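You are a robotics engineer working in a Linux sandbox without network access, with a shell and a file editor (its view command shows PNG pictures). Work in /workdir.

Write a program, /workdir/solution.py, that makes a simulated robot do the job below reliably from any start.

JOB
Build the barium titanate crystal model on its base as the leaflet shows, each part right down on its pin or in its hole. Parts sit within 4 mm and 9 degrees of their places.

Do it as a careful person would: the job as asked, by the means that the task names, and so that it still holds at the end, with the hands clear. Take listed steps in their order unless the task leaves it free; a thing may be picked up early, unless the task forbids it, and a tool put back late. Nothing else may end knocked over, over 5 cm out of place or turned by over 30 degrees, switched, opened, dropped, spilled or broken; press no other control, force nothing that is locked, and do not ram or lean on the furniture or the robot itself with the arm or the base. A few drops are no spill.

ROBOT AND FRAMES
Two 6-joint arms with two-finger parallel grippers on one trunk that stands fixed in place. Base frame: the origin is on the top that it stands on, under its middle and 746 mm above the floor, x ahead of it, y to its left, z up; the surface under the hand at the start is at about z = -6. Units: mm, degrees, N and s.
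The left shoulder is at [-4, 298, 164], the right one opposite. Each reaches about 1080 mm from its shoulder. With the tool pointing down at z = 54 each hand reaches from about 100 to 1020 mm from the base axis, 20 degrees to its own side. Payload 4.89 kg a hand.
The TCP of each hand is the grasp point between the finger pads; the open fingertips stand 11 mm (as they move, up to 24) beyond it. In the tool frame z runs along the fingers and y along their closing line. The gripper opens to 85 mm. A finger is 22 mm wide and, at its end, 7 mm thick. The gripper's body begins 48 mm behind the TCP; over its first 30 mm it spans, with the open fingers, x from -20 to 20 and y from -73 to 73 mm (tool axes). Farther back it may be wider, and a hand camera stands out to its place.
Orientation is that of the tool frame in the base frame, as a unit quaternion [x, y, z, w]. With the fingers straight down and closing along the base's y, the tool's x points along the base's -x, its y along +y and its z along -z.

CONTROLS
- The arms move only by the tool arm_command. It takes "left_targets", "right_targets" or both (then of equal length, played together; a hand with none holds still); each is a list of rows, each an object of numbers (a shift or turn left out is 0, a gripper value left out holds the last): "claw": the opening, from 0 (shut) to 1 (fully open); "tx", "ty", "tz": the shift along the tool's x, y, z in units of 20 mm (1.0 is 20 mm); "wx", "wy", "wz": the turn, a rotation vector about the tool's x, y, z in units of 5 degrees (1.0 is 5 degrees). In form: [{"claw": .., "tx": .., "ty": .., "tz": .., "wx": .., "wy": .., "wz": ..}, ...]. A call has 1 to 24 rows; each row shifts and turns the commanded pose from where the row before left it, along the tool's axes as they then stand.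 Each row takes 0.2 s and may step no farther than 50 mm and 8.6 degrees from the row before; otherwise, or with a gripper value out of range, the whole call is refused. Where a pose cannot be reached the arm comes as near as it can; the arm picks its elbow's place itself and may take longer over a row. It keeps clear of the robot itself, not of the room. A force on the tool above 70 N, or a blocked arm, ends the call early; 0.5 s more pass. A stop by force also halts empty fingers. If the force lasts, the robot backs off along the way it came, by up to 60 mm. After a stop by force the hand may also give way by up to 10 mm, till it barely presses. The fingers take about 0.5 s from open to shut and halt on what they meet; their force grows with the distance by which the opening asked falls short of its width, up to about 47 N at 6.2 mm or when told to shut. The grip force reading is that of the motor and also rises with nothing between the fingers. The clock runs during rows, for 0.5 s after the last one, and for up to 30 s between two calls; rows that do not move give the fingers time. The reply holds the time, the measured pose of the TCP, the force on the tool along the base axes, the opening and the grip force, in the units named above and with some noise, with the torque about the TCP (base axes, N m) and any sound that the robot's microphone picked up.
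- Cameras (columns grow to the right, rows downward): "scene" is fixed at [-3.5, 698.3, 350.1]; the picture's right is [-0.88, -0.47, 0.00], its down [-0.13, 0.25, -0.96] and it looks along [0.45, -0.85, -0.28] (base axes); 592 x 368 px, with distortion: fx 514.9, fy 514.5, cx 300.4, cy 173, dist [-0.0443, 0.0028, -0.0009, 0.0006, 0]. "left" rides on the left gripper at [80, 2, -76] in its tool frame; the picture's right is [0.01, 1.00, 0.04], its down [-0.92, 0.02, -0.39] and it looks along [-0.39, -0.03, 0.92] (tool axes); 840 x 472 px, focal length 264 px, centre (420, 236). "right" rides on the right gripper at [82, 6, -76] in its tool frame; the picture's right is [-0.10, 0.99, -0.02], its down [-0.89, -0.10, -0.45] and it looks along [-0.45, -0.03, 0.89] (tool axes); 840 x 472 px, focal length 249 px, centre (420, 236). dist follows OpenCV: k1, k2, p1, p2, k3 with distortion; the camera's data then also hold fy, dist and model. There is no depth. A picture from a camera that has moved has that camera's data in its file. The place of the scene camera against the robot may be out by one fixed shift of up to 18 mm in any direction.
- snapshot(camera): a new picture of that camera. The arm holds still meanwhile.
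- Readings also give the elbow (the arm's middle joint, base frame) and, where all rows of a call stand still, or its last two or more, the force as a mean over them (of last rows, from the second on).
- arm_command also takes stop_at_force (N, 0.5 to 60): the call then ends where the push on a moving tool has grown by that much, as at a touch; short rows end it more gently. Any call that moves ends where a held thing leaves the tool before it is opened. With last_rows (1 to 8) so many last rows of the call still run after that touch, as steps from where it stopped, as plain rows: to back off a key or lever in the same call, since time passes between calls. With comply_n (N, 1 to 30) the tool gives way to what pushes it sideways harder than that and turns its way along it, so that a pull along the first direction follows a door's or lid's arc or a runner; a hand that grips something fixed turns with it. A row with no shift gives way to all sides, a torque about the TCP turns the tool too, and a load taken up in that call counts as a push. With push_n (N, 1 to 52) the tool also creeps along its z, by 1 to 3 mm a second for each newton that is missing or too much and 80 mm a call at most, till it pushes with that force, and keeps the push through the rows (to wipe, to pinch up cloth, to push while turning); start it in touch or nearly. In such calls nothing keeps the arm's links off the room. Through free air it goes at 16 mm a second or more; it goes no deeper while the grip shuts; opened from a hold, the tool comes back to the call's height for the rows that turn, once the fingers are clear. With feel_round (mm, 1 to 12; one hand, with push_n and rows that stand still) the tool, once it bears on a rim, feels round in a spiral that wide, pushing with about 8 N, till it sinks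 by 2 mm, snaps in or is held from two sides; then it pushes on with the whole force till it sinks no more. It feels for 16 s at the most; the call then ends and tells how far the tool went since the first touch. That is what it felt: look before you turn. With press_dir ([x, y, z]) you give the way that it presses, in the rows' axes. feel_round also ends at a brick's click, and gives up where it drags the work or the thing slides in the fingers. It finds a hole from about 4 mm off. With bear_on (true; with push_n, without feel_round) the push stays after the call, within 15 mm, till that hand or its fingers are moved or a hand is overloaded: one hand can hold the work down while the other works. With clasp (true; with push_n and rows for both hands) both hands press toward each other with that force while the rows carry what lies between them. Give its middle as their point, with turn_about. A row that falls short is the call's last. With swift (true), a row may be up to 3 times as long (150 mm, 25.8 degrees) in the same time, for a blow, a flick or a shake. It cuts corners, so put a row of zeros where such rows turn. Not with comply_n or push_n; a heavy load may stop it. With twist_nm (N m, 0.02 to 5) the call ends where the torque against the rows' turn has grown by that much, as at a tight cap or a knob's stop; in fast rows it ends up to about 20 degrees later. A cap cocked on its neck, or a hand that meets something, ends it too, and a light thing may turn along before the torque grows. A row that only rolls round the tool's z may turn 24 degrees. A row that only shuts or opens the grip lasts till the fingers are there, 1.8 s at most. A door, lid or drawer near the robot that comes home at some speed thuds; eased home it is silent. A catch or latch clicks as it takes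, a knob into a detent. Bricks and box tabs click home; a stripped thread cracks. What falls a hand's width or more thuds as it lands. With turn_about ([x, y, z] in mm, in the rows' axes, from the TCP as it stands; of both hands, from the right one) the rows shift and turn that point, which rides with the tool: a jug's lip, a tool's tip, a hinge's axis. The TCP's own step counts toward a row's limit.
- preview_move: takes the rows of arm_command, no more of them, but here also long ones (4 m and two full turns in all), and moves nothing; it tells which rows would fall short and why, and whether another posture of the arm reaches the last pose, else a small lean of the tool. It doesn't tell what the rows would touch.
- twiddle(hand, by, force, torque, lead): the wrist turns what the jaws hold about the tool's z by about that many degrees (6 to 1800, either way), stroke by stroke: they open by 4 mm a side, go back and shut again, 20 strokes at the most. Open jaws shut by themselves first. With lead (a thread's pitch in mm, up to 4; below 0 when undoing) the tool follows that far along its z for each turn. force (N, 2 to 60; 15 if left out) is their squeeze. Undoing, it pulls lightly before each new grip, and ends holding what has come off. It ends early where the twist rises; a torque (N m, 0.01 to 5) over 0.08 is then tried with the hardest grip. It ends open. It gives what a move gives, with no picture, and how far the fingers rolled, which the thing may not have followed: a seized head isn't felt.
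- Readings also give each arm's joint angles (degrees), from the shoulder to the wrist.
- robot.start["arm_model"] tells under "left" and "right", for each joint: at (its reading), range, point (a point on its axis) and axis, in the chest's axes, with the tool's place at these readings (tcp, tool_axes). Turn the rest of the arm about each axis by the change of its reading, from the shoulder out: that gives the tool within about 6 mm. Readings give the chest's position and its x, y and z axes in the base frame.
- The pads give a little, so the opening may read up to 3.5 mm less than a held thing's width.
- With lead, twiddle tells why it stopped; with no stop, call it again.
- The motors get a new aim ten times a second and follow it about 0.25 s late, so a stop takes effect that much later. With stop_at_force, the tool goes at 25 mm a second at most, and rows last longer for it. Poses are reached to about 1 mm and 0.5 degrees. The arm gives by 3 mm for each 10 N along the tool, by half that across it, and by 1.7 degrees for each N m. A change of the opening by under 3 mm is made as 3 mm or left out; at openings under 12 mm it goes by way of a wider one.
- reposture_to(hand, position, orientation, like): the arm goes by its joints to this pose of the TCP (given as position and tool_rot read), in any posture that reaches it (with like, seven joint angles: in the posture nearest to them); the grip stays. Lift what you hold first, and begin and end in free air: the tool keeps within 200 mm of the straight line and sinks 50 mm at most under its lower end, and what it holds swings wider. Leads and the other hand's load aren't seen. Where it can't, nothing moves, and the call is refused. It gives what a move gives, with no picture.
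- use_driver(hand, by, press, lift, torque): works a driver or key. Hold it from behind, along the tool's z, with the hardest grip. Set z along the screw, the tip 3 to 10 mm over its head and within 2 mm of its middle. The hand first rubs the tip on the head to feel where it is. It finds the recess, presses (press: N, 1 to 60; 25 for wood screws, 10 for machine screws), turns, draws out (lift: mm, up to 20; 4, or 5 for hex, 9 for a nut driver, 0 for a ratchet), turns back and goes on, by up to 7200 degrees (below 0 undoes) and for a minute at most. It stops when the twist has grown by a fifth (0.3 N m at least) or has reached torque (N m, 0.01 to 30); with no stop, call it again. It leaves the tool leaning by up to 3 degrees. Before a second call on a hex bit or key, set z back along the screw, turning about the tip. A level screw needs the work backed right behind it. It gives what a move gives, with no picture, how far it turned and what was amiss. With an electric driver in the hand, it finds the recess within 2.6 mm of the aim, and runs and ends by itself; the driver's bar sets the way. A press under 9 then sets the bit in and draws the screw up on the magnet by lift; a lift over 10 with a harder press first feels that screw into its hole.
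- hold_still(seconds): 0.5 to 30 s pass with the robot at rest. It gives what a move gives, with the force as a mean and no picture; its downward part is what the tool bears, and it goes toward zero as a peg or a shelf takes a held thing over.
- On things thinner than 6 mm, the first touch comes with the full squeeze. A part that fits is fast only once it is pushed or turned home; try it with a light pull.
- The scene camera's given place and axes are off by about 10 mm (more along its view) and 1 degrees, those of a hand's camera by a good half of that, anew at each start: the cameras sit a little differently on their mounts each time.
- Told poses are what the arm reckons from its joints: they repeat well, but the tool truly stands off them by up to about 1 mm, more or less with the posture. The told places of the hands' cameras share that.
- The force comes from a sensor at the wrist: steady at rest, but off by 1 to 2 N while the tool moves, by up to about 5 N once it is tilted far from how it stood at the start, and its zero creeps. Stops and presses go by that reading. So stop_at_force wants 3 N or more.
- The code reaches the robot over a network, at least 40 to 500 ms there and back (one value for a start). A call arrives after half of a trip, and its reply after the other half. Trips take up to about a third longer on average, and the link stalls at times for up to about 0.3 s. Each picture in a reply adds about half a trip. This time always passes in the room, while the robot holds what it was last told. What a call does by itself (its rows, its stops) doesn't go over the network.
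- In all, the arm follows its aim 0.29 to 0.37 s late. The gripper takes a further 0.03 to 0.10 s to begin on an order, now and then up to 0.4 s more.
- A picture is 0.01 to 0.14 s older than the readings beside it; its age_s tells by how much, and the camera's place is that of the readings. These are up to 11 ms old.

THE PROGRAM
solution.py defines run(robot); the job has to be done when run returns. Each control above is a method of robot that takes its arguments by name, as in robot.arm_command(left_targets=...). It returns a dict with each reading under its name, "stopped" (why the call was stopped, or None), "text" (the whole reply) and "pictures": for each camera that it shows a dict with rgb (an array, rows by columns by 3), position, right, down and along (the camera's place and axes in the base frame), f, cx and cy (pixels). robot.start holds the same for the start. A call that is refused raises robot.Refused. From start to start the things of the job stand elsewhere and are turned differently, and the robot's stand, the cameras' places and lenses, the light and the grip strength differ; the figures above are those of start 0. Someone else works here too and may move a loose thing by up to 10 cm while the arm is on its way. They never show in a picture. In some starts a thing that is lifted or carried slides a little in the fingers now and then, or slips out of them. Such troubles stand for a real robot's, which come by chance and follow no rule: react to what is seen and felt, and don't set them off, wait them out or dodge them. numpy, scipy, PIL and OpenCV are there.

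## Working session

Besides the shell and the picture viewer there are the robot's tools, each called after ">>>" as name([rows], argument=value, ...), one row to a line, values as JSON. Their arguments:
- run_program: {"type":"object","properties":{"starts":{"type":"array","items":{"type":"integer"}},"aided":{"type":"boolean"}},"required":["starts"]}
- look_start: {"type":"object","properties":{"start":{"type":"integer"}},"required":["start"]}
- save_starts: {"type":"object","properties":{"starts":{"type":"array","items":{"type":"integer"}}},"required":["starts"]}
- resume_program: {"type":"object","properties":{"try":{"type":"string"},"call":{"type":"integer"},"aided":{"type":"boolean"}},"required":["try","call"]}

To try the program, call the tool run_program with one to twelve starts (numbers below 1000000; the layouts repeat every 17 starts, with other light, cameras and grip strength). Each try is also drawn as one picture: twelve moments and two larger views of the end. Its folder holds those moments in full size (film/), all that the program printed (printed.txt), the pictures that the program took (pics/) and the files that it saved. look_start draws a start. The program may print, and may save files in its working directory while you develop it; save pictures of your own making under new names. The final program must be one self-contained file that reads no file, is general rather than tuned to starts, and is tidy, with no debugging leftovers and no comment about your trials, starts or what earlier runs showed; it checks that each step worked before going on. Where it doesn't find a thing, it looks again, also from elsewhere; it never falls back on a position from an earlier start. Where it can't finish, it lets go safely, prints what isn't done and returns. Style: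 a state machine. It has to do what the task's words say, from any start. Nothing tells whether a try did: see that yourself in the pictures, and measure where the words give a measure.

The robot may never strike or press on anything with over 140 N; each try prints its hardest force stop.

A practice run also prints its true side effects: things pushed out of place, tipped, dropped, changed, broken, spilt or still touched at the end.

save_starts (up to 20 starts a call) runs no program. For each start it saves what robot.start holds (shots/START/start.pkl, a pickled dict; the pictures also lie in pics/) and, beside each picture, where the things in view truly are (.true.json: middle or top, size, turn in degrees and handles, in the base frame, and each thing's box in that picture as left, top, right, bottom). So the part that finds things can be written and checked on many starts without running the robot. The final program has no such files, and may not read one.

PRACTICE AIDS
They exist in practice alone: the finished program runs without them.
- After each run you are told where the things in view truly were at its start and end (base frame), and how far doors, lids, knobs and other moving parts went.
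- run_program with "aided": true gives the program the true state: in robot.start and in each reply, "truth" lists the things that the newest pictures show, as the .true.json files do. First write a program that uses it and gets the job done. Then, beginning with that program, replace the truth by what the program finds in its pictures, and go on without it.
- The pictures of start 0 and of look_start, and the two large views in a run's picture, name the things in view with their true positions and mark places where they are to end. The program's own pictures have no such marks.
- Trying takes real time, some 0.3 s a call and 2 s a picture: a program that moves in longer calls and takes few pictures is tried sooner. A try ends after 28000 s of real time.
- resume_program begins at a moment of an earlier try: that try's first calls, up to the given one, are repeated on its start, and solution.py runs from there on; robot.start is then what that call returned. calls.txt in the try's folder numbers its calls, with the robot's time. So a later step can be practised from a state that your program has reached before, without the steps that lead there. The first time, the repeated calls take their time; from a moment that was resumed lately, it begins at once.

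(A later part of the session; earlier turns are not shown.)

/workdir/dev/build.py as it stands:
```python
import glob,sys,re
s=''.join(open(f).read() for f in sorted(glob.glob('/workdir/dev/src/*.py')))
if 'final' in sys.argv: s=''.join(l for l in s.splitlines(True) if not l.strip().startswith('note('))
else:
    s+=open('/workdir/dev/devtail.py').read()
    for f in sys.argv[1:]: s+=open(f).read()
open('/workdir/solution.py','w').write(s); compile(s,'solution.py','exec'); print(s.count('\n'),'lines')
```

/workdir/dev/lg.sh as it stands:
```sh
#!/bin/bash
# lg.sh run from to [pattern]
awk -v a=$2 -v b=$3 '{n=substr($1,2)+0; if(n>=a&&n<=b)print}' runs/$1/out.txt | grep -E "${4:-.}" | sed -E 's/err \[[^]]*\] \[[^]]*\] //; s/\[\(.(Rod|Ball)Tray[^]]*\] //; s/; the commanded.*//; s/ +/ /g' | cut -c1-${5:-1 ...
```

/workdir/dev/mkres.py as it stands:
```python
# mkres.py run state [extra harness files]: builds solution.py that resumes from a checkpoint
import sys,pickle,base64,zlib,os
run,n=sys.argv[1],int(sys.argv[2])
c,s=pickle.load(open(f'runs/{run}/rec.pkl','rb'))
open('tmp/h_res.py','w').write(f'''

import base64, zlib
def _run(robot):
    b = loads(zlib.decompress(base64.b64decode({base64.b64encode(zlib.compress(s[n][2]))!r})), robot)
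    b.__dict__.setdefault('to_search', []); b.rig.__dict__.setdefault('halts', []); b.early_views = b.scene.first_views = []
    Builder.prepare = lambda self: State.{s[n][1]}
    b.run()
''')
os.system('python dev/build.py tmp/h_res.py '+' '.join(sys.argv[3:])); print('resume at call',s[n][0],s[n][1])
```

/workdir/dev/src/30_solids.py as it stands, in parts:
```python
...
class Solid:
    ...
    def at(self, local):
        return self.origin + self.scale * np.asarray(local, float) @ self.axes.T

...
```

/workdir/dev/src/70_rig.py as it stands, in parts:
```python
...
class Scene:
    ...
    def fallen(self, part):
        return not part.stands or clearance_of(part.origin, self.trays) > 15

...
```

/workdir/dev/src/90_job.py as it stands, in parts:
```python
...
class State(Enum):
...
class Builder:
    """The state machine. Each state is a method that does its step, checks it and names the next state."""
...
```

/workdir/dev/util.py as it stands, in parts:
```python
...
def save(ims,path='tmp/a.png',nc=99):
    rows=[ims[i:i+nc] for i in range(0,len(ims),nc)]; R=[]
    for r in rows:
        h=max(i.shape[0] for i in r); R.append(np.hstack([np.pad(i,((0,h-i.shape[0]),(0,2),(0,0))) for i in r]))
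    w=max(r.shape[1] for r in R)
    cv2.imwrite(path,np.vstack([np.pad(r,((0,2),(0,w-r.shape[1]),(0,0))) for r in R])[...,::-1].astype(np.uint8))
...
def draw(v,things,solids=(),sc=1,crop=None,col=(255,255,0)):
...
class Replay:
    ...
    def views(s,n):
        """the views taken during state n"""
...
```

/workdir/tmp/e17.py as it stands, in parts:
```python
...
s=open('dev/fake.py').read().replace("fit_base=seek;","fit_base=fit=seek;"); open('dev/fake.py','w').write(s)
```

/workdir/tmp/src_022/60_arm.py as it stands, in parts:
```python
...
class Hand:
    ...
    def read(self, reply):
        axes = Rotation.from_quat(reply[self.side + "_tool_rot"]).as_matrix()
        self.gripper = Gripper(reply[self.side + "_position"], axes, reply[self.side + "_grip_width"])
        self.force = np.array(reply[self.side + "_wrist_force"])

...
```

```bash
cd /workdir && grep -E '^\[(23[6-9]|24[0-9])\]' runs/022_start9/out.txt | sed -E 's/ +/ /g; s/"t: .*(felt|feel|first touch)/ \1/' | cut -c1-260; grep -c depth0 runs/02[2]_start*/out.txt runs/016*/out.txt | awk -F: '{s+=$2}END{print s}'; grep -h '\] depth ' runs/022_start*/out.txt runs/016*/out.txt runs/018*/out.txt runs/017*/out.txt| cut -c1-60
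```

```text
[237] left 20 t 370.70 [ 276.74 -195.96 80.77] err [-0.54 -0.54 -0.27] [-0.1 -0.17 -0.06] F [-0.7 0.5 -0.4] w 32.00 None 
[237] == ALIGN 4 #38 cpu 73
[239] right 9 t 374.20 [ 429.64 -260.53 99.8 ] err [0.46 0.43 0.3 ] [0.21 0.03 0.02] F [ 1.3 -0.5 -1.3] w 20.40 None 
[241] base [-0.02 -0.05 -0.28] 0.98 102 [-0.44 0.08 -1.41] 0.99 155
[241] load [ 1.14 0.46 -1.94] [-0.12 1.55 -0.04] 0.74 82
[241] == INSERT 4 #39 cpu 74
[242] left 16 t 378.20 [ 277.06 -196.44 41.07] err [ 0.44 0.14 15.23] [-0.21 0.24 0.02] F [ 0.1 0.1 -0.7] w 32.00 stopped in row 11 (left hand): the force on the tool changed by as much as was asked; the commanded pose now lies on the row's line, as far along 
[242] depth0 [ 0.44 0.14 12.23]
[243] left 2 t 396.40 [ 277.5 -196.3 56.3] err [ 4. 0.2 -11.8] [ 0.46 -0.24 -0.91] F [-1. 3.9 7.5] w 32.00 None  first touch: [3.9, 0.0, 0.0]\nchest position: [-0.1, -0.1, 164.1]\nchest axes: [[1.0, 0.0, 0.0001], [0.0, 1.0, 0.0], [-0.0001, 0.0, 1.0]]"
[243] depth [4.44 0.34 0.43]
[245] base [ 4.22 -0.63 0.19] 0.96 72 [ 3.89 -0.49 -1.16] 0.98 131
[245] load [ 1.08 -0.41 0.53] [-0.05 2.09 -0.06] 0.81 83
[245] offset [-0.05 0.2 -0.28] 2.10
[245] == RELEASE 4 #40 cpu 75
[246] left 2 t 399.90 [ 281.5 -196.1 44.5] err [0. 0. 0.] [-0.23 0. -0.11] F [-0.5 1. 0. ] w 50.40 None 
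[247] left 5 t 401.80 [ 281.5 -196.1 99.5] err [-0.1 -0.3 -2.6] [-0.16 0.01 0.95] F [-0.5 0.7 -0.8] w 50.40 None 
[249] base [-0.04 0.02 0.01] 0.97 125 [-0.33 0.08 -1.24] 0.99 140
[249] shown green ball 0.86 112
[249] offset [ 0.23 -0.39 -0.43] 0.97
[249] == APPROACH 5 #41 cpu 76
268
[76] depth [ 0.33 -1.1   0.  ]
[252] depth [ 0.96 -2.21 -0.86]
[75] depth [-0.95  3.28  0.07]
[243] depth [4.44 0.34 0.43]
[117] depth [ 0.22 -1.34  0.25]
[246] depth [-1.64  0.87  0.18]
[99] depth [ 0.65 -2.25  0.82]
[74] depth [-0.5  -1.05 -1.82]
[318] depth [ 0.34  3.07 12.1 ]
[491] depth [-1.4  1.9 17.2]
[513] depth [-0.95  3.2  16.5 ]
[526] depth [2.62 0.17 0.24]
[457] depth [ 0.71  2.1  18.8 ]
[479] depth [ 0.69  2.88 18.12]
[700] depth [-1.85  1.77 17.75]
[734] depth [-0.93  1.24 15.61]
[119] depth [-1.    0.14 -0.21]
[76] depth [-0.2  -1.35  0.65]
[74] depth [-0.13 -0.66 -0.53]
[123] depth [-0.44 -0.18  0.17]
```

```bash
cd /workdir && cat > tmp/h_stop.py <<'E'


_release = Builder.release
def release(self):
    state = _release(self)
    return State.FINISH if not any(self.scene.fallen(p) for p in self.scene.loose) else state
Builder.release = release
E
python dev/mkres.py 022_start1 46 tmp/h_stop.py
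```

```text
2289 lines
resume at call 215 APPROACH
```

>>> resume_program(try="022_start1", call=215, aided=true)

```text
start 1: the program ran to its end; ended at 365 s after 25 calls; force stops 0; side effects: none; picture: runs/024_start1/film.png
truly, at the start (base frame, mm): crystal model base middle [331.0, -85.0, 15.0], turned -91.0 degrees; green ball middle [237.0, -239.0, 23.0], turned 60.0 degrees; green ball middle [309.0, -267.0, 23.0], turned -46.0 degrees; corner rod middle [270.0, 163.0, 62.0], turned -85.0 degrees; green ball middle [226.0, -304.0, 23.0], turned 47.0 degrees; green ball middle [279.0, -335.0, 23.0], turned 112.0 degrees; corner rod middle [326.0, 167.0, 62.0], turned -85.0 degrees; green ball middle [211.0, -386.0, 23.0], turned -53.0 degrees; green ball middle [260.0, -396.0, 23.0], turned -42.0 degrees; corner rod middle [382.0, 172.0, 62.0], turned -85.0 degrees; green ball middle [201.0, -450.0, 23.0], turned -128.0 degrees; green ball middle [262.0, -462.0, 23.0], turned 133.0 degrees; corner rod middle [425.0, 160.0, 60.0], turned -122.0 degrees; stalked red ball middle [279.0, 123.0, 49.0], turned -122.0 degrees; stalked red ball middle [331.0, 107.0, 51.0], turned -85.0 degrees; stalked red ball middle [370.0, 114.0, 49.0], turned -54.0 degrees
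truly, at the end (base frame, mm): crystal model base middle [331.0, -85.0, 15.0], turned -91.0 degrees; green ball middle [388.0, -30.0, 33.0], turned 61.0 degrees; green ball middle [386.0, -142.0, 33.0], turned -1.0 degrees; corner rod middle [270.0, 163.0, 62.0], turned -85.0 degrees; green ball middle [276.0, -27.0, 33.0], turned 43.0 degrees; green ball middle [279.0, -335.0, 23.0], turned 112.0 degrees; corner rod middle [326.0, 168.0, 62.0], turned -85.0 degrees; green ball middle [211.0, -386.0, 23.0], turned -53.0 degrees; green ball middle [260.0, -396.0, 23.0], turned -42.0 degrees; corner rod middle [382.0, 172.0, 62.0], turned -85.0 degrees; green ball middle [201.0, -450.0, 23.0], turned -128.0 degrees; green ball middle [274.0, -139.0, 33.0], turned 108.0 degrees; corner rod middle [425.0, 161.0, 60.0], turned -122.0 degrees; stalked red ball middle [279.0, 123.0, 49.0], turned -122.0 degrees; stalked red ball middle [332.0, -29.0, 61.0], turned -44.0 degrees; stalked red ball middle [387.0, -86.0, 61.0], turned -69.0 degrees
Not fitted: stalked red ball, stalked red ball, blue centre ball, drilled red ball, corner rod, corner rod, corner rod, corner rod, square frame, green ball, green ball, green ball, green ball
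```

```bash
cd /workdir; grep DROP runs/022_start12/printed.txt; dev/lg.sh 022_start12 1108 1125 '==|!!|lacking|landed' 160; python - <<'E'
exec(open('dev/util.py').read())
r=Replay('runs/022_start12')
n=[i for i,s in enumerate(r.states) if s[0]>1108 and s[1]=='SURVEY'][0]
b=r.state(n); vs=r.views(n)
save([draw(v,[],sc=2,crop=(b.scene.base.at([0,0,50]),380,280)) for v in vs[:4]],nc=2)
E
```

```text
DROP 1 green ball [-14. 376.  76.] 93
DROP 6 stalked red ball [  4.  58. 132.] 344
DROP 15 square frame [  0.  -0. 168.] 1108
[1108] !! DROP 15
[1108] !! slip 
[1108] == RECOVER 15 #177 cpu 428
[1110] == SURVEY 15 #178 cpu 428
```

View /workdir/tmp/a.png

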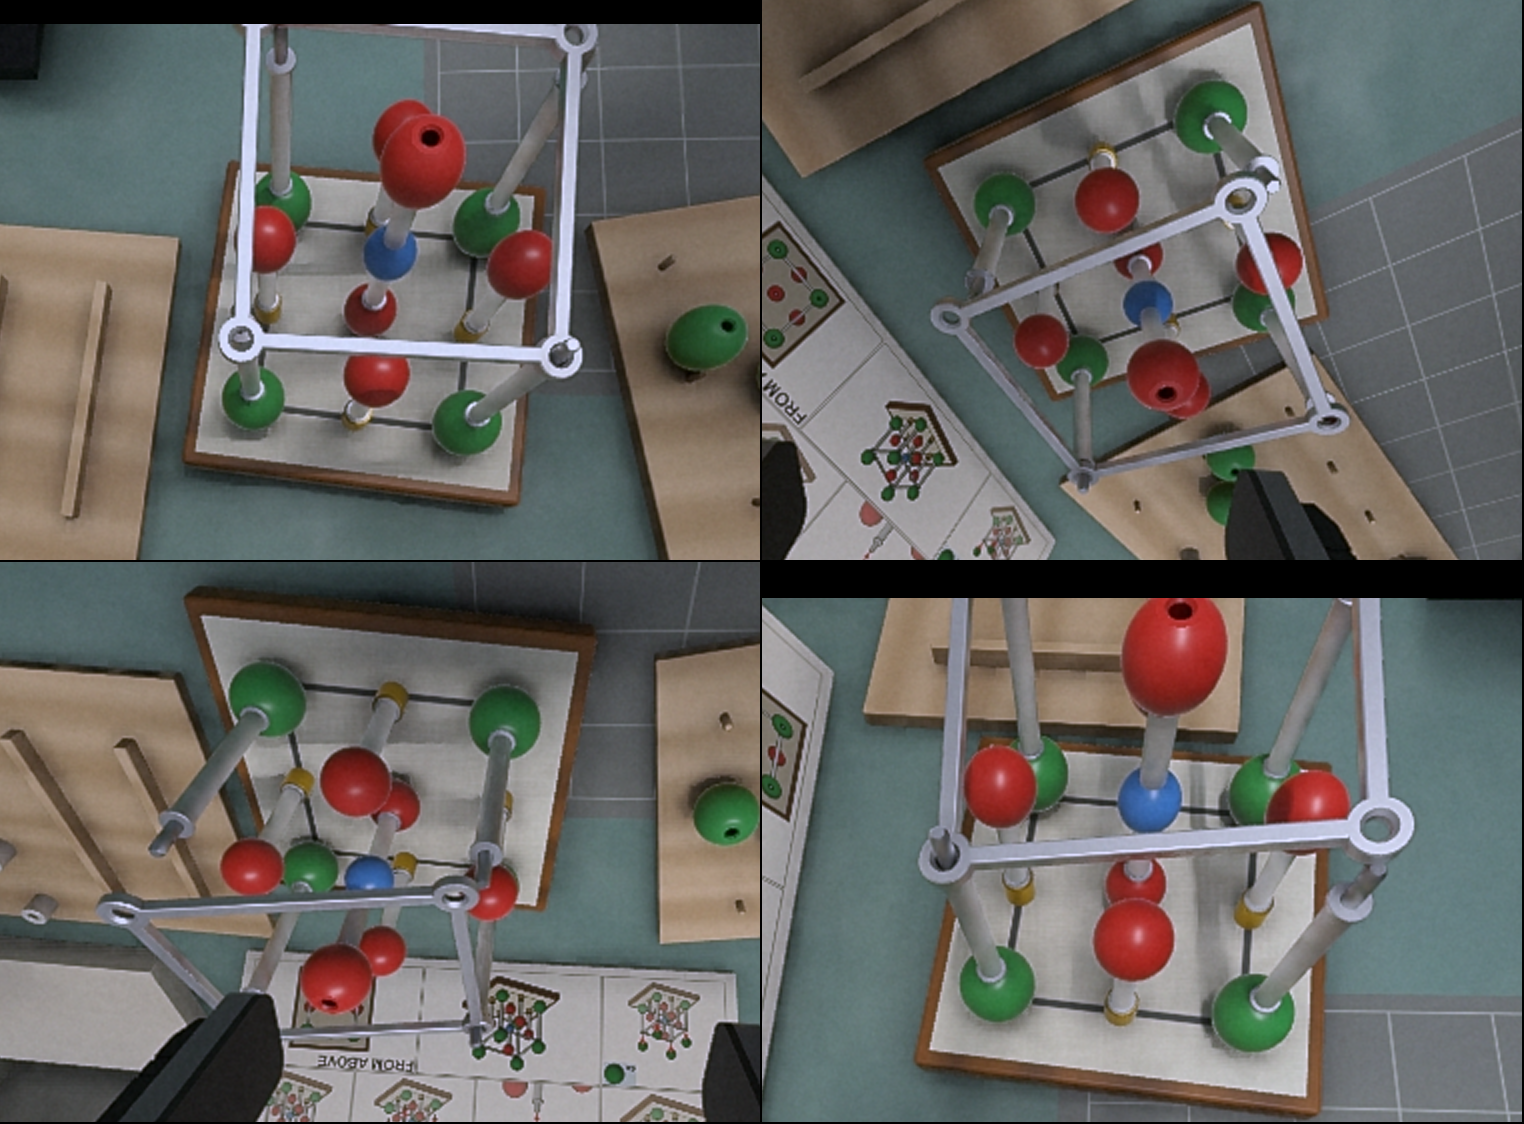

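```bash
cd /workdir && cat dev/src/10_geom.py dev/src/20_view.py dev/src/35_gripper.py dev/src/40_fit.py
```

```text
import heapq
from collections import Counter, namedtuple
from copy import copy
from dataclasses import dataclass, replace
from enum import Enum, auto
from functools import lru_cache
from itertools import chain, islice, product

import cv2
import numpy as np
from scipy.ndimage import gaussian_filter1d
from scipy.optimize import least_squares
from scipy.spatial.transform import Rotation

UP = np.array([0.0, 0.0, 1.0])


# ---------------------------------------------------------------- geometry

def norm(v):
    return np.linalg.norm(v, axis=-1)


def unit(v):
    v = np.asarray(v, float)
    return v / np.maximum(norm(v)[..., None], 1e-9)


def turn(rotvec):
    """Rotation matrix of a rotation vector in degrees."""
    return Rotation.from_rotvec(rotvec, degrees=True).as_matrix()


def rotvec_of(matrix):
    return Rotation.from_matrix(matrix).as_rotvec(degrees=True)


def heading(degrees):
    a = np.radians(degrees)
    return np.stack([np.cos(a), np.sin(a), np.zeros_like(a)], -1)


def bearing(v):
    return np.degrees(np.arctan2(v[1], v[0]))


def wrap(degrees, period=360.0):
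    return (degrees + period / 2) % period - period / 2


def angle_between(a, b):
    return np.degrees(np.arctan2(norm(np.cross(a, b)), np.dot(a, b)))


def swing(a, b):
    """The least rotation that takes direction a to direction b."""
    return turn(unit(np.cross(a, b)) * angle_between(a, b))


def across(axis):
    """Two unit vectors square to an axis and to each other."""
    first = unit(np.cross(axis, [0.28, 0.94, 0.19]))
    return first, np.cross(axis, first)


def tool_axes(yaw, pitch=0.0):
    """Tool pointing down; at yaw 0 its camera is on the robot's side, and pitch raises the camera."""
    return turn([0, 0, yaw]) @ np.diag([-1.0, 1.0, -1.0]) @ turn([0, pitch, 0])


def tool_yaw(axes):
    return wrap(bearing(axes[:, 1]) - 90.0)


def upright(axis):
    """Axes whose z is the given direction."""
    return np.stack([*across(axis), axis], 1)


def directions(bearings, elevations):
    """Unit vectors for every pair of a bearing and an elevation."""
    rise = np.radians(np.atleast_1d(elevations))[:, None, None]
    return (np.cos(rise) * heading(np.atleast_1d(bearings)) + np.sin(rise) * UP).reshape(-1, 3)


def summits(image, spacing, least):
    """Row and column of each local maximum above some height, the highest first."""
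    image = image.astype(np.float32)
    places = np.argwhere((image == cv2.dilate(image, np.ones((spacing, spacing), np.uint8))) & (image > least))
    return places[np.argsort(-image[tuple(places.T)])]


def peak(scores, margin=1):
    """Sub-sample place and height of the greatest value in each row."""
    i = scores[:, margin:-margin].argmax(1) + margin
    rows = np.arange(len(i))
    before, top, after = scores[rows, i - 1], scores[rows, i], scores[rows, i + 1]
    return i + np.clip((before - after) / np.minimum(2 * (before - 2 * top + after), -1e-9), -1, 1), top


# ---------------------------------------------------------------- pictures

def brightness(rgb):
    return rgb @ np.array([0.299, 0.587, 0.114], np.float32)


def whiteness(rgb):
    return rgb.min(-1)


def greenness(rgb):
    return (rgb[..., 1] - np.maximum(rgb[..., 0], rgb[..., 2])) / (rgb[..., 1] + 12)


def redness(rgb):
    return (rgb[..., 0] - np.maximum(rgb[..., 1], rgb[..., 2])) / (rgb[..., 0] + 12)


def blueness(rgb):
    return (rgb[..., 2] - np.maximum(rgb[..., 0], 0.75 * rgb[..., 1])) / (rgb[..., 2] + 12)


def warmth(rgb):
    return (rgb[..., 0] - rgb[..., 2]) / (rgb[..., 0] + 12)


def steeliness(rgb):
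    return np.clip((0.2 - np.maximum(warmth(rgb), 3 * (rgb[..., 1] - rgb[..., ::2].mean(-1)) / (rgb[..., 1] + 12)))
                   / 0.1, 0, 1)


def woodiness(rgb):
    return np.clip(np.minimum(warmth(rgb) - 0.04, 0.5 - redness(rgb)) / 0.1, 0, 1)


def unhidden(eye, points, solids):
    """Which points have none of the solids between them and an eye."""
    seen, ranges, rays = np.ones(len(points), bool), norm(eye - points), unit(eye - points)
    steps = np.r_[0.7:10:0.7, 10:330:2.5]
    for solid in solids:
        centre, radius = solid.bounds()
        along = ((centre - points) * rays).sum(1)
        near = np.flatnonzero(seen & (norm(centre - points) ** 2 - along ** 2 < radius ** 2) & (along > -radius))
        if len(near):
            ray, step = np.nonzero((abs(steps - along[near, None]) < radius) & (steps < ranges[near, None] - 50))
            blocked = solid.distance(points[near[ray]] + steps[step, None] * rays[near[ray]]) < -0.25
            seen[near[ray[blocked]]] = False
    return seen


class Mount:
    """How a hand camera really sits against its told place, and the gains that undo its colour cast."""

    def __init__(self):
        self.set(np.zeros(6))
        self.gains = np.ones(3, np.float32)

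    def set(self, error):
        self.error = np.array(error, float)
        self.shift, self.rotation = self.error[:3], turn(self.error[3:])


class View:
    """One picture of a hand camera with its corrected place, and the robot's bodies as they then stood."""

    def __init__(self, picture, mount, bodies=()):
        self.raw = np.asarray(picture["rgb"], np.float32)
        self.told_axes = np.array([picture["right"], picture["down"], picture["along"]], float)
        self.told_eye = np.array(picture["position"], float)
        self.focal = picture["f"]
        self.middle = np.array([picture["cx"], picture["cy"]]) - 0.5
        self.size = np.array(self.raw.shape[1::-1])
        self.mount = mount
        self.bodies = list(bodies)
        self.offset = np.zeros(3)
        self.balance()

    def balance(self):
        self.rgb = self.raw * self.mount.gains
        smooth = cv2.GaussianBlur(np.log(self.rgb + 25), (0, 0), 0.8)
        self.slopes = [cv2.Sobel(smooth, cv2.CV_32F, *order, scale=0.125) for order in ((1, 0), (0, 1))]

    @property
    def eye(self):
        return self.told_eye + self.mount.shift @ self.told_axes + self.offset

    @property
    def axes(self):
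        return self.mount.rotation @ self.told_axes

    def project(self, points):
        local = (points - self.eye) @ self.axes.T
        return local[..., :2] / np.maximum(local[..., 2:], 1e-3) * self.focal + self.middle

    def inside(self, pixels, margin=4):
        return ((pixels > margin) & (pixels < self.size - 1 - margin)).all(-1)

    def sample(self, pixels, image=None):
        image = self.rgb if image is None else image
        flat = np.clip(pixels, -9, 9999).astype(np.float32).reshape(-1, 2)
        grid = np.pad(flat, ((0, 1024 - len(flat) % 1024), (0, 0))).reshape(-1, 1024, 2)
        values = cv2.remap(image, grid, None, cv2.INTER_LINEAR, borderMode=cv2.BORDER_REPLICATE)
        return values.reshape(-1, *image.shape[2:])[:len(flat)].reshape(pixels.shape[:-1] + image.shape[2:])

    def colours(self, points):
        return self.sample(self.project(points))

    def sees(self, points, solids):
        """Which points lie in the picture with neither the solids nor the robot before them."""
        seen = self.inside(self.project(points))
        seen[seen] = unhidden(self.eye, points[seen], [*solids, *self.bodies])
        return seen

    def normals(self, points, tangents, outward):
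        """Pixels of points on an outline, and the outline's outward normals in the picture."""
        pixels = self.project(points)
        normals = unit(self.project(points + 0.1 * tangents) - pixels)[..., ::-1] * [1, -1]
        side = ((self.project(points + 0.1 * outward) - pixels) * normals).sum(-1)
        return pixels, normals * np.where(side < 0, -1, 1)[..., None]

    def edginess(self, pixels, normals):
        """From -1 to 1: how much the picture changes across an outline rather than along it."""
        du, dv = (self.sample(pixels, slope) for slope in self.slopes)
        nu, nv = normals[..., :1].astype(np.float32), normals[..., 1:].astype(np.float32)
        return np.tanh((norm(du * nu + dv * nv) - 2 * norm(dv * nu - du * nv)) / 0.06) * self.inside(pixels, 1)

    def edges(self, pixels, normals, reach, shade=None):
        """The edge within reach along each normal, where shade falls or, with no shade, any colour changes.

        Gives the offsets in pixels and weights from 0 to 1."""
        offsets = np.arange(-reach - 3, reach + 3.01, 0.25)
        aside = np.arange(-1, 2)[:, None] * (normals[:, ::-1] * [1, -1])[:, None, None]
        rgb = self.sample(pixels[:, None, None] + offsets[:, None, None] * normals[:, None, None] + aside).mean(2)
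        if shade is None:
            fall = norm(gaussian_filter1d(rgb, 3, axis=1, order=1)) / 6
        else:
            fall = -gaussian_filter1d(shade(rgb), 3, axis=1, order=1) / (2.5 if shade is brightness else 0.008)
        place, steepness = peak(fall, 12)
        offset = offsets[0] + 0.25 * place
        return offset, np.clip(1.25 * steepness - 0.25, 0, 1) * (abs(offset) < reach - 0.2)


# ---------------------------------------------------------------- the robot's shape

MAX_WIDTH, TOOL_LENGTH = 85.0, 242.0
SHOULDER_HEIGHT, UPPER_ARM, FOREARM, WRIST_ASIDE = 164.2, 425.0, 392.0, 134.0
CAMERA_PLACE = np.array([80.0, 0.0, -76.0])


def fingertip(width):
    """How far the fingertips stand beyond the TCP; they swing on links as they close."""
    return np.sqrt(57.5 ** 2 - (width / 2 - 5.7) ** 2) - 33.0


@lru_cache(maxsize=None)
def gripper_shape(width):
    """Boxes (low and high corners) of the gripper's +y half, and spheres that cover its whole surface."""
    gap, tip = width / 2, fingertip(width)
    pieces = (((-11, gap, tip - 38), (11, gap + 7.5, tip), 3.7, 0),
              ((-8, gap + 7, tip - 40), (8, gap + 14, tip - 5), 4.5, 0),
              ((-19.5, gap + 1, tip - 56), (19.5, gap + 15, tip - 38), 7, 1),
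              ((-14, gap + 10, tip - 62), (14, gap + 33, tip - 42), 8, 2),
              ((-20, 7, -60), (20, gap / 2 + 52, min(tip - 54, -44)), 12, 4),
              ((-20, 0, -100), (20, 73, -48), 14, 5),
              ((-38, 0, -200), (38, 40, -75), 16, 4),
              ((-58, 0, -180), (-28, 19, -83), 10, 3),
              ((38, 0, -118), (108, 26, -60), 14, 6))
    points, radii = [], []
    for low, high, spacing, radius in pieces:
        ticks = [np.linspace(a, b, int(np.ceil((b - a) / spacing)) + 1) for a, b in zip(low, high)]
        grid = np.stack(np.meshgrid(*ticks), -1).reshape(-1, 3)
        grid = grid[((grid == high) | ((grid == low) & (grid != 0))).any(1)]
        points += [grid, grid * [1, -1, 1]]
        radii.append(np.full(2 * len(grid), float(radius)))
    boxes = np.array([piece[:2] for piece in pieces], float)
    boxes[boxes[:, 0, 1] == 0, 0, 1] = -10
    return boxes, np.concatenate(points), np.concatenate(radii)


class Gripper(Solid):
    """A gripper with its camera; its origin is the TCP."""
    middle, radius = np.array([20.0, 0.0, -80.0]), 145.0

    def __init__(self, origin, axes, width):
        super().__init__(origin, axes)
        self.width = float(np.clip(width, 0, MAX_WIDTH))
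        self.boxes, self.points, self.radii = gripper_shape(round(2 * self.width) / 2)

    @property
    def wrist(self):
        return self.origin - TOOL_LENGTH * self.axis

    def opened(self, width):
        return Gripper(self.origin, self.axes, width)

    def own_distance(self, local):
        folded = np.stack([local[..., 0], abs(local[..., 1]), local[..., 2]], -1)
        return np.minimum.reduce([box_distance(folded - (low + high) / 2, (high - low) / 2) for low, high in self.boxes])

    def cloud(self):
        return self.at(self.points), self.radii


class Link:
    """A link of an arm, as a capsule."""

    def __init__(self, start, end, radius):
        self.start, self.end, self.radius = start, end, radius

    def bounds(self):
        return (self.start + self.end) / 2, norm(self.end - self.start) / 2 + self.radius

    def distance(self, points):
        span = self.end - self.start
        share = np.clip((points - self.start) @ span / (span @ span), 0, 1)
        return norm(points - self.start - share[..., None] * span) - self.radius

    def cloud(self):
        points = np.linspace(self.start, self.end, int(norm(self.end - self.start) / 20) + 2)
        return points, np.full(len(points), self.radius + 6.0)


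def clearance(bodies, solids, enough=40.0):
    """The least gap between some bodies and some solids, counted up to enough."""
    clouds = [body.cloud() for body in bodies]
    points, radii = (np.concatenate(values) for values in zip(*clouds))
    least = enough
    for solid in solids:
        centre, radius = solid.bounds()
        near = norm(points - centre) < radius + radii + max(least, 0)
        if near.any():
            least = min(least, (solid.distance(points[near]) - radii[near]).min())
    return least


def lowest_point(bodies):
    return min((points[:, 2] - radii).min() for points, radii in (body.cloud() for body in bodies))


def clear(bodies, solids, gap):
    return clearance(bodies, solids, gap + 1) > gap


# ---------------------------------------------------------------- fitting things to pictures

Fit = namedtuple("Fit", "thing support count")
SURE = 0.47  # the support from which a thing counts as seen


def measure_outlines(thing, view, solids, reach, sharp):
    """The visible outline points of a thing with their normals, the offsets of the edges found, and weights."""
    found = []
    for line in thing.outlines(view.eye):
        seen = view.sees(line.points, [thing, *solids])
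        if seen.any():
            pixels, normals = view.normals(*(values[seen] for values in line[:3]))
            shade = None if sharp and line.shade is not brightness else line.shade
            found.append((line.points[seen], normals, *view.edges(pixels, normals, reach, shade)))
    return [np.concatenate(values) for values in zip(*found)]


def fit(thing, views, solids, doubt, pivot=None, axes=np.eye(3), reaches=(6, 3, 2), motion=np.zeros(6)):
    """Move a thing until its outlines lie on the edges in the views, in each of which it may look a little swollen.

    doubt: how far it may be off, in mm along the given axes and in degrees about them at the pivot.
    The support is the share of its visible outline that was found."""
    pivot = thing.origin if pivot is None else pivot
    stiffness = 1 / np.maximum(np.r_[doubt, [thing.swell] * len(views)], 1e-3) ** 2
    fitted, support = thing.moved(axes @ motion[:3], turn(axes @ motion[3:]), pivot), 0.0
    for reach in reaches:
        rows = []
        for view, by_swell in zip(views, np.eye(len(views))):
            found = measure_outlines(fitted, view, solids, reach, sharp=reach < 3)
            if found:
                points, normals, offsets, weights = found
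                pixels = view.project(points)
                by_shift = np.stack([((view.project(points + 0.01 * axis) - pixels) * normals).sum(1) / 0.01
                                     for axis in axes.T], 1)
                by_turn = np.radians(np.cross((points - pivot) @ axes - motion[:3], by_shift))
                rows.append(np.c_[by_shift, by_turn, np.tile(by_swell, (len(points), 1)), offsets, weights])
        if not rows:
            return Fit(thing, 0.0, 0)
        rows = np.concatenate(rows)
        slopes, offsets, weights, step = rows[:, :-2], rows[:, -2], rows[:, -1], np.zeros(len(stiffness))
        for width in reach * np.array([1, 0.6, 0.4, 0.25, 0.2, 0.2]):
            trust = weights / (1 + ((offsets - slopes @ step) / width) ** 2)
            step = np.linalg.solve((slopes.T * trust) @ slopes + np.diag(stiffness),
                                   (slopes.T * trust) @ offsets - stiffness * np.pad(motion, (0, len(views))))
        motion = motion + step[:6]
        fitted = thing.moved(axes @ motion[:3], turn(axes @ motion[3:]), pivot)
        if reach <= 3:
            support = max(support, np.mean((abs(offsets - slopes @ step) < 0.9) & (weights > 0.05)))
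    return Fit(fitted, support, len(offsets))


def seek(thing, views, solids, doubt, pivot=None, axes=np.eye(3)):
    """Like fit, but first tries many poses within the doubt, so that thin outlines take the right edges."""
    pivot = thing.origin if pivot is None else pivot
    visible = []
    for view in views:
        line = joined(thing.outlines(view.eye))
        seen = view.sees(line.points, [thing, *solids])
        visible.append((view, line.points[seen] - pivot, view.normals(*(values[seen] for values in line[:3]))[1]))
    random, best, spread = np.random.default_rng(0), np.zeros((1, 6)), np.array(doubt, float)
    for _ in range(4):
        motions = np.r_[best, best[random.integers(len(best), size=250)] + spread * random.normal(size=(250, 6))]
        shifts, rotations = motions[:, :3] @ axes.T, turn(motions[:, 3:] @ axes.T)
        scores = sum(view.edginess(view.project(pivot + shifts[:, None] + arms @ rotations.transpose(0, 2, 1)),
                                   normals).clip(0).sum(1) for view, arms, normals in visible)
        scores = scores - 0.5 * ((motions / np.maximum(doubt, 1e-3)) ** 2).sum(1)
        best, spread = motions[np.argsort(-scores)[:6]], spread / 2
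    return fit(thing, views, solids, doubt, pivot, axes, (3, 2, 2), best[0])


def match_flat(views, centre, extent, step, yaws, shade, templates):
    """The best place for one of some flat templates near a centre: score, place, yaw and the template's index."""
    along, aside = (np.arange(-half, half + step / 2, step) for half in np.broadcast_to(extent, 2))
    best = (-np.inf,)
    for yaw in yaws:
        grid = centre + along[:, None, None] * heading(yaw) + aside[:, None] * heading(yaw + 90)
        total, count = 0, 0
        for view in views:
            pixels = view.project(grid)
            seen = view.inside(pixels, 0)
            total, count = total + shade(view.sample(pixels)) * seen, count + seen
        image = (total / np.maximum(count, 1)).astype(np.float32)
        image[::2, ::2] += 0.05 * image.max()  # a faint pattern, so that blank areas match nothing
        for index, template in enumerate(templates):
            scores = cv2.matchTemplate(image, template.astype(np.float32), cv2.TM_CCOEFF_NORMED)
            i, j = np.unravel_index(scores.argmax(), scores.shape)
            if scores[i, j] > best[0]:
                best = (scores[i, j], grid[i + template.shape[0] // 2, j + template.shape[1] // 2], yaw, index)
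    return best


def flat_grid(half, step):
    """Distances from the middle along both axes for the cells of a template."""
    ticks = [abs(np.arange(-int(h / step), int(h / step) + 1)) * step for h in half]
    return np.stack(np.meshgrid(*ticks, indexing="ij"), -1)


def find_base(views, centre, extent, scales):
    """The base, roughly, by its white plate, dark square and sockets."""
    step, templates = 2.5, []
    for scale in scales:
        cells = flat_grid((HALF_BASE, HALF_BASE), step / scale)
        out, along = cells.max(-1), cells.min(-1)
        white = (out < HALF_PLATE) & (abs(out - HALF_CELL) > 2) & (np.hypot(out - HALF_CELL, along) > 9)
        templates.append(cv2.GaussianBlur(white.astype(np.float32), (0, 0), 0.8))
    score, place, yaw, index = match_flat(views, centre, extent, step, np.arange(-45, 45, 3.0),
                                          whiteness, templates)
    return Base(place, turn([0, 0, yaw]), scales[index]), score


def fit_base(base, view, solids, doubt=(5, 5, 2, 0, 0, 2)):
    """The base as one view shows it, searching ever more widely round its supposed pose."""
    for reaches in ((5, 3, 2), (14, 8, 4, 3, 2)):
        found = fit(base, [view], solids, doubt, reaches=reaches)
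        if found.support > 0.75:
            return found
    rough, _ = find_base([view], base.origin, 220, base.scale * np.array([0.93, 1.0, 1.07]))
    spin = wrap(bearing(rough.axes[:, 0]) - bearing(base.axes[:, 0]), 90)
    again = fit(base.moved(rough.origin - base.origin, turn(spin * UP)), [view], solids, doubt, reaches=reaches)
    return max(found, again, key=lambda each: each.support)


def calibrate(base, views):
    """Solve for a camera's mount together with the base's pose and scale. Gives the base as a Fit."""
    mount, found = views[0].mount, []
    for view in views:
        rough = fit_base(base, view, [], doubt=(20, 20, 20, 1, 1, 5))
        if rough.support > 0.6:
            points, normals, offsets, weights = measure_outlines(rough.thing, view, [], 2, sharp=True)
            found.append((view, rough.thing.local(points), normals, weights,
                          view.project(points) + offsets[:, None] * normals))
    if len(found) < 4:
        return Fit(base, 0.0, len(found))

    def posed(x):
        mount.set(x[5:])
        return Base(x[:3], turn([0, 0, x[3]]), x[4] / 100)

    def misfit(x):
        trial = posed(x)
        return np.concatenate([((view.project(trial.at(local)) - pixels) * normals).sum(1) * weights
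                               for view, local, normals, weights, pixels in found])

    x = np.r_[base.origin, bearing(base.axes[:, 0]), 100 * base.scale, mount.error]
    for width in (5.0, 0.3):
        x = least_squares(misfit, x, loss="soft_l1", f_scale=width).x
    return Fit(posed(x), np.mean(abs(misfit(x)) < 0.7), len(found))


def plate_gains(base, views):
    """Colour gains that make the base's white plate neutral."""
    spots = base.at([[x, y, 0] for x in (-76, -35, 25, 76) for y in (-76, -35, 25, 76)])
    rgb = np.concatenate([view.sample(view.project(spots), view.raw)[view.sees(spots, [])] for view in views])
    rgb = rgb[rgb.max(1) <= max(245, np.percentile(rgb.max(1), 20))]
    return np.median(rgb.mean(1, keepdims=True) / np.maximum(rgb, 1), 0).astype(np.float32)
```

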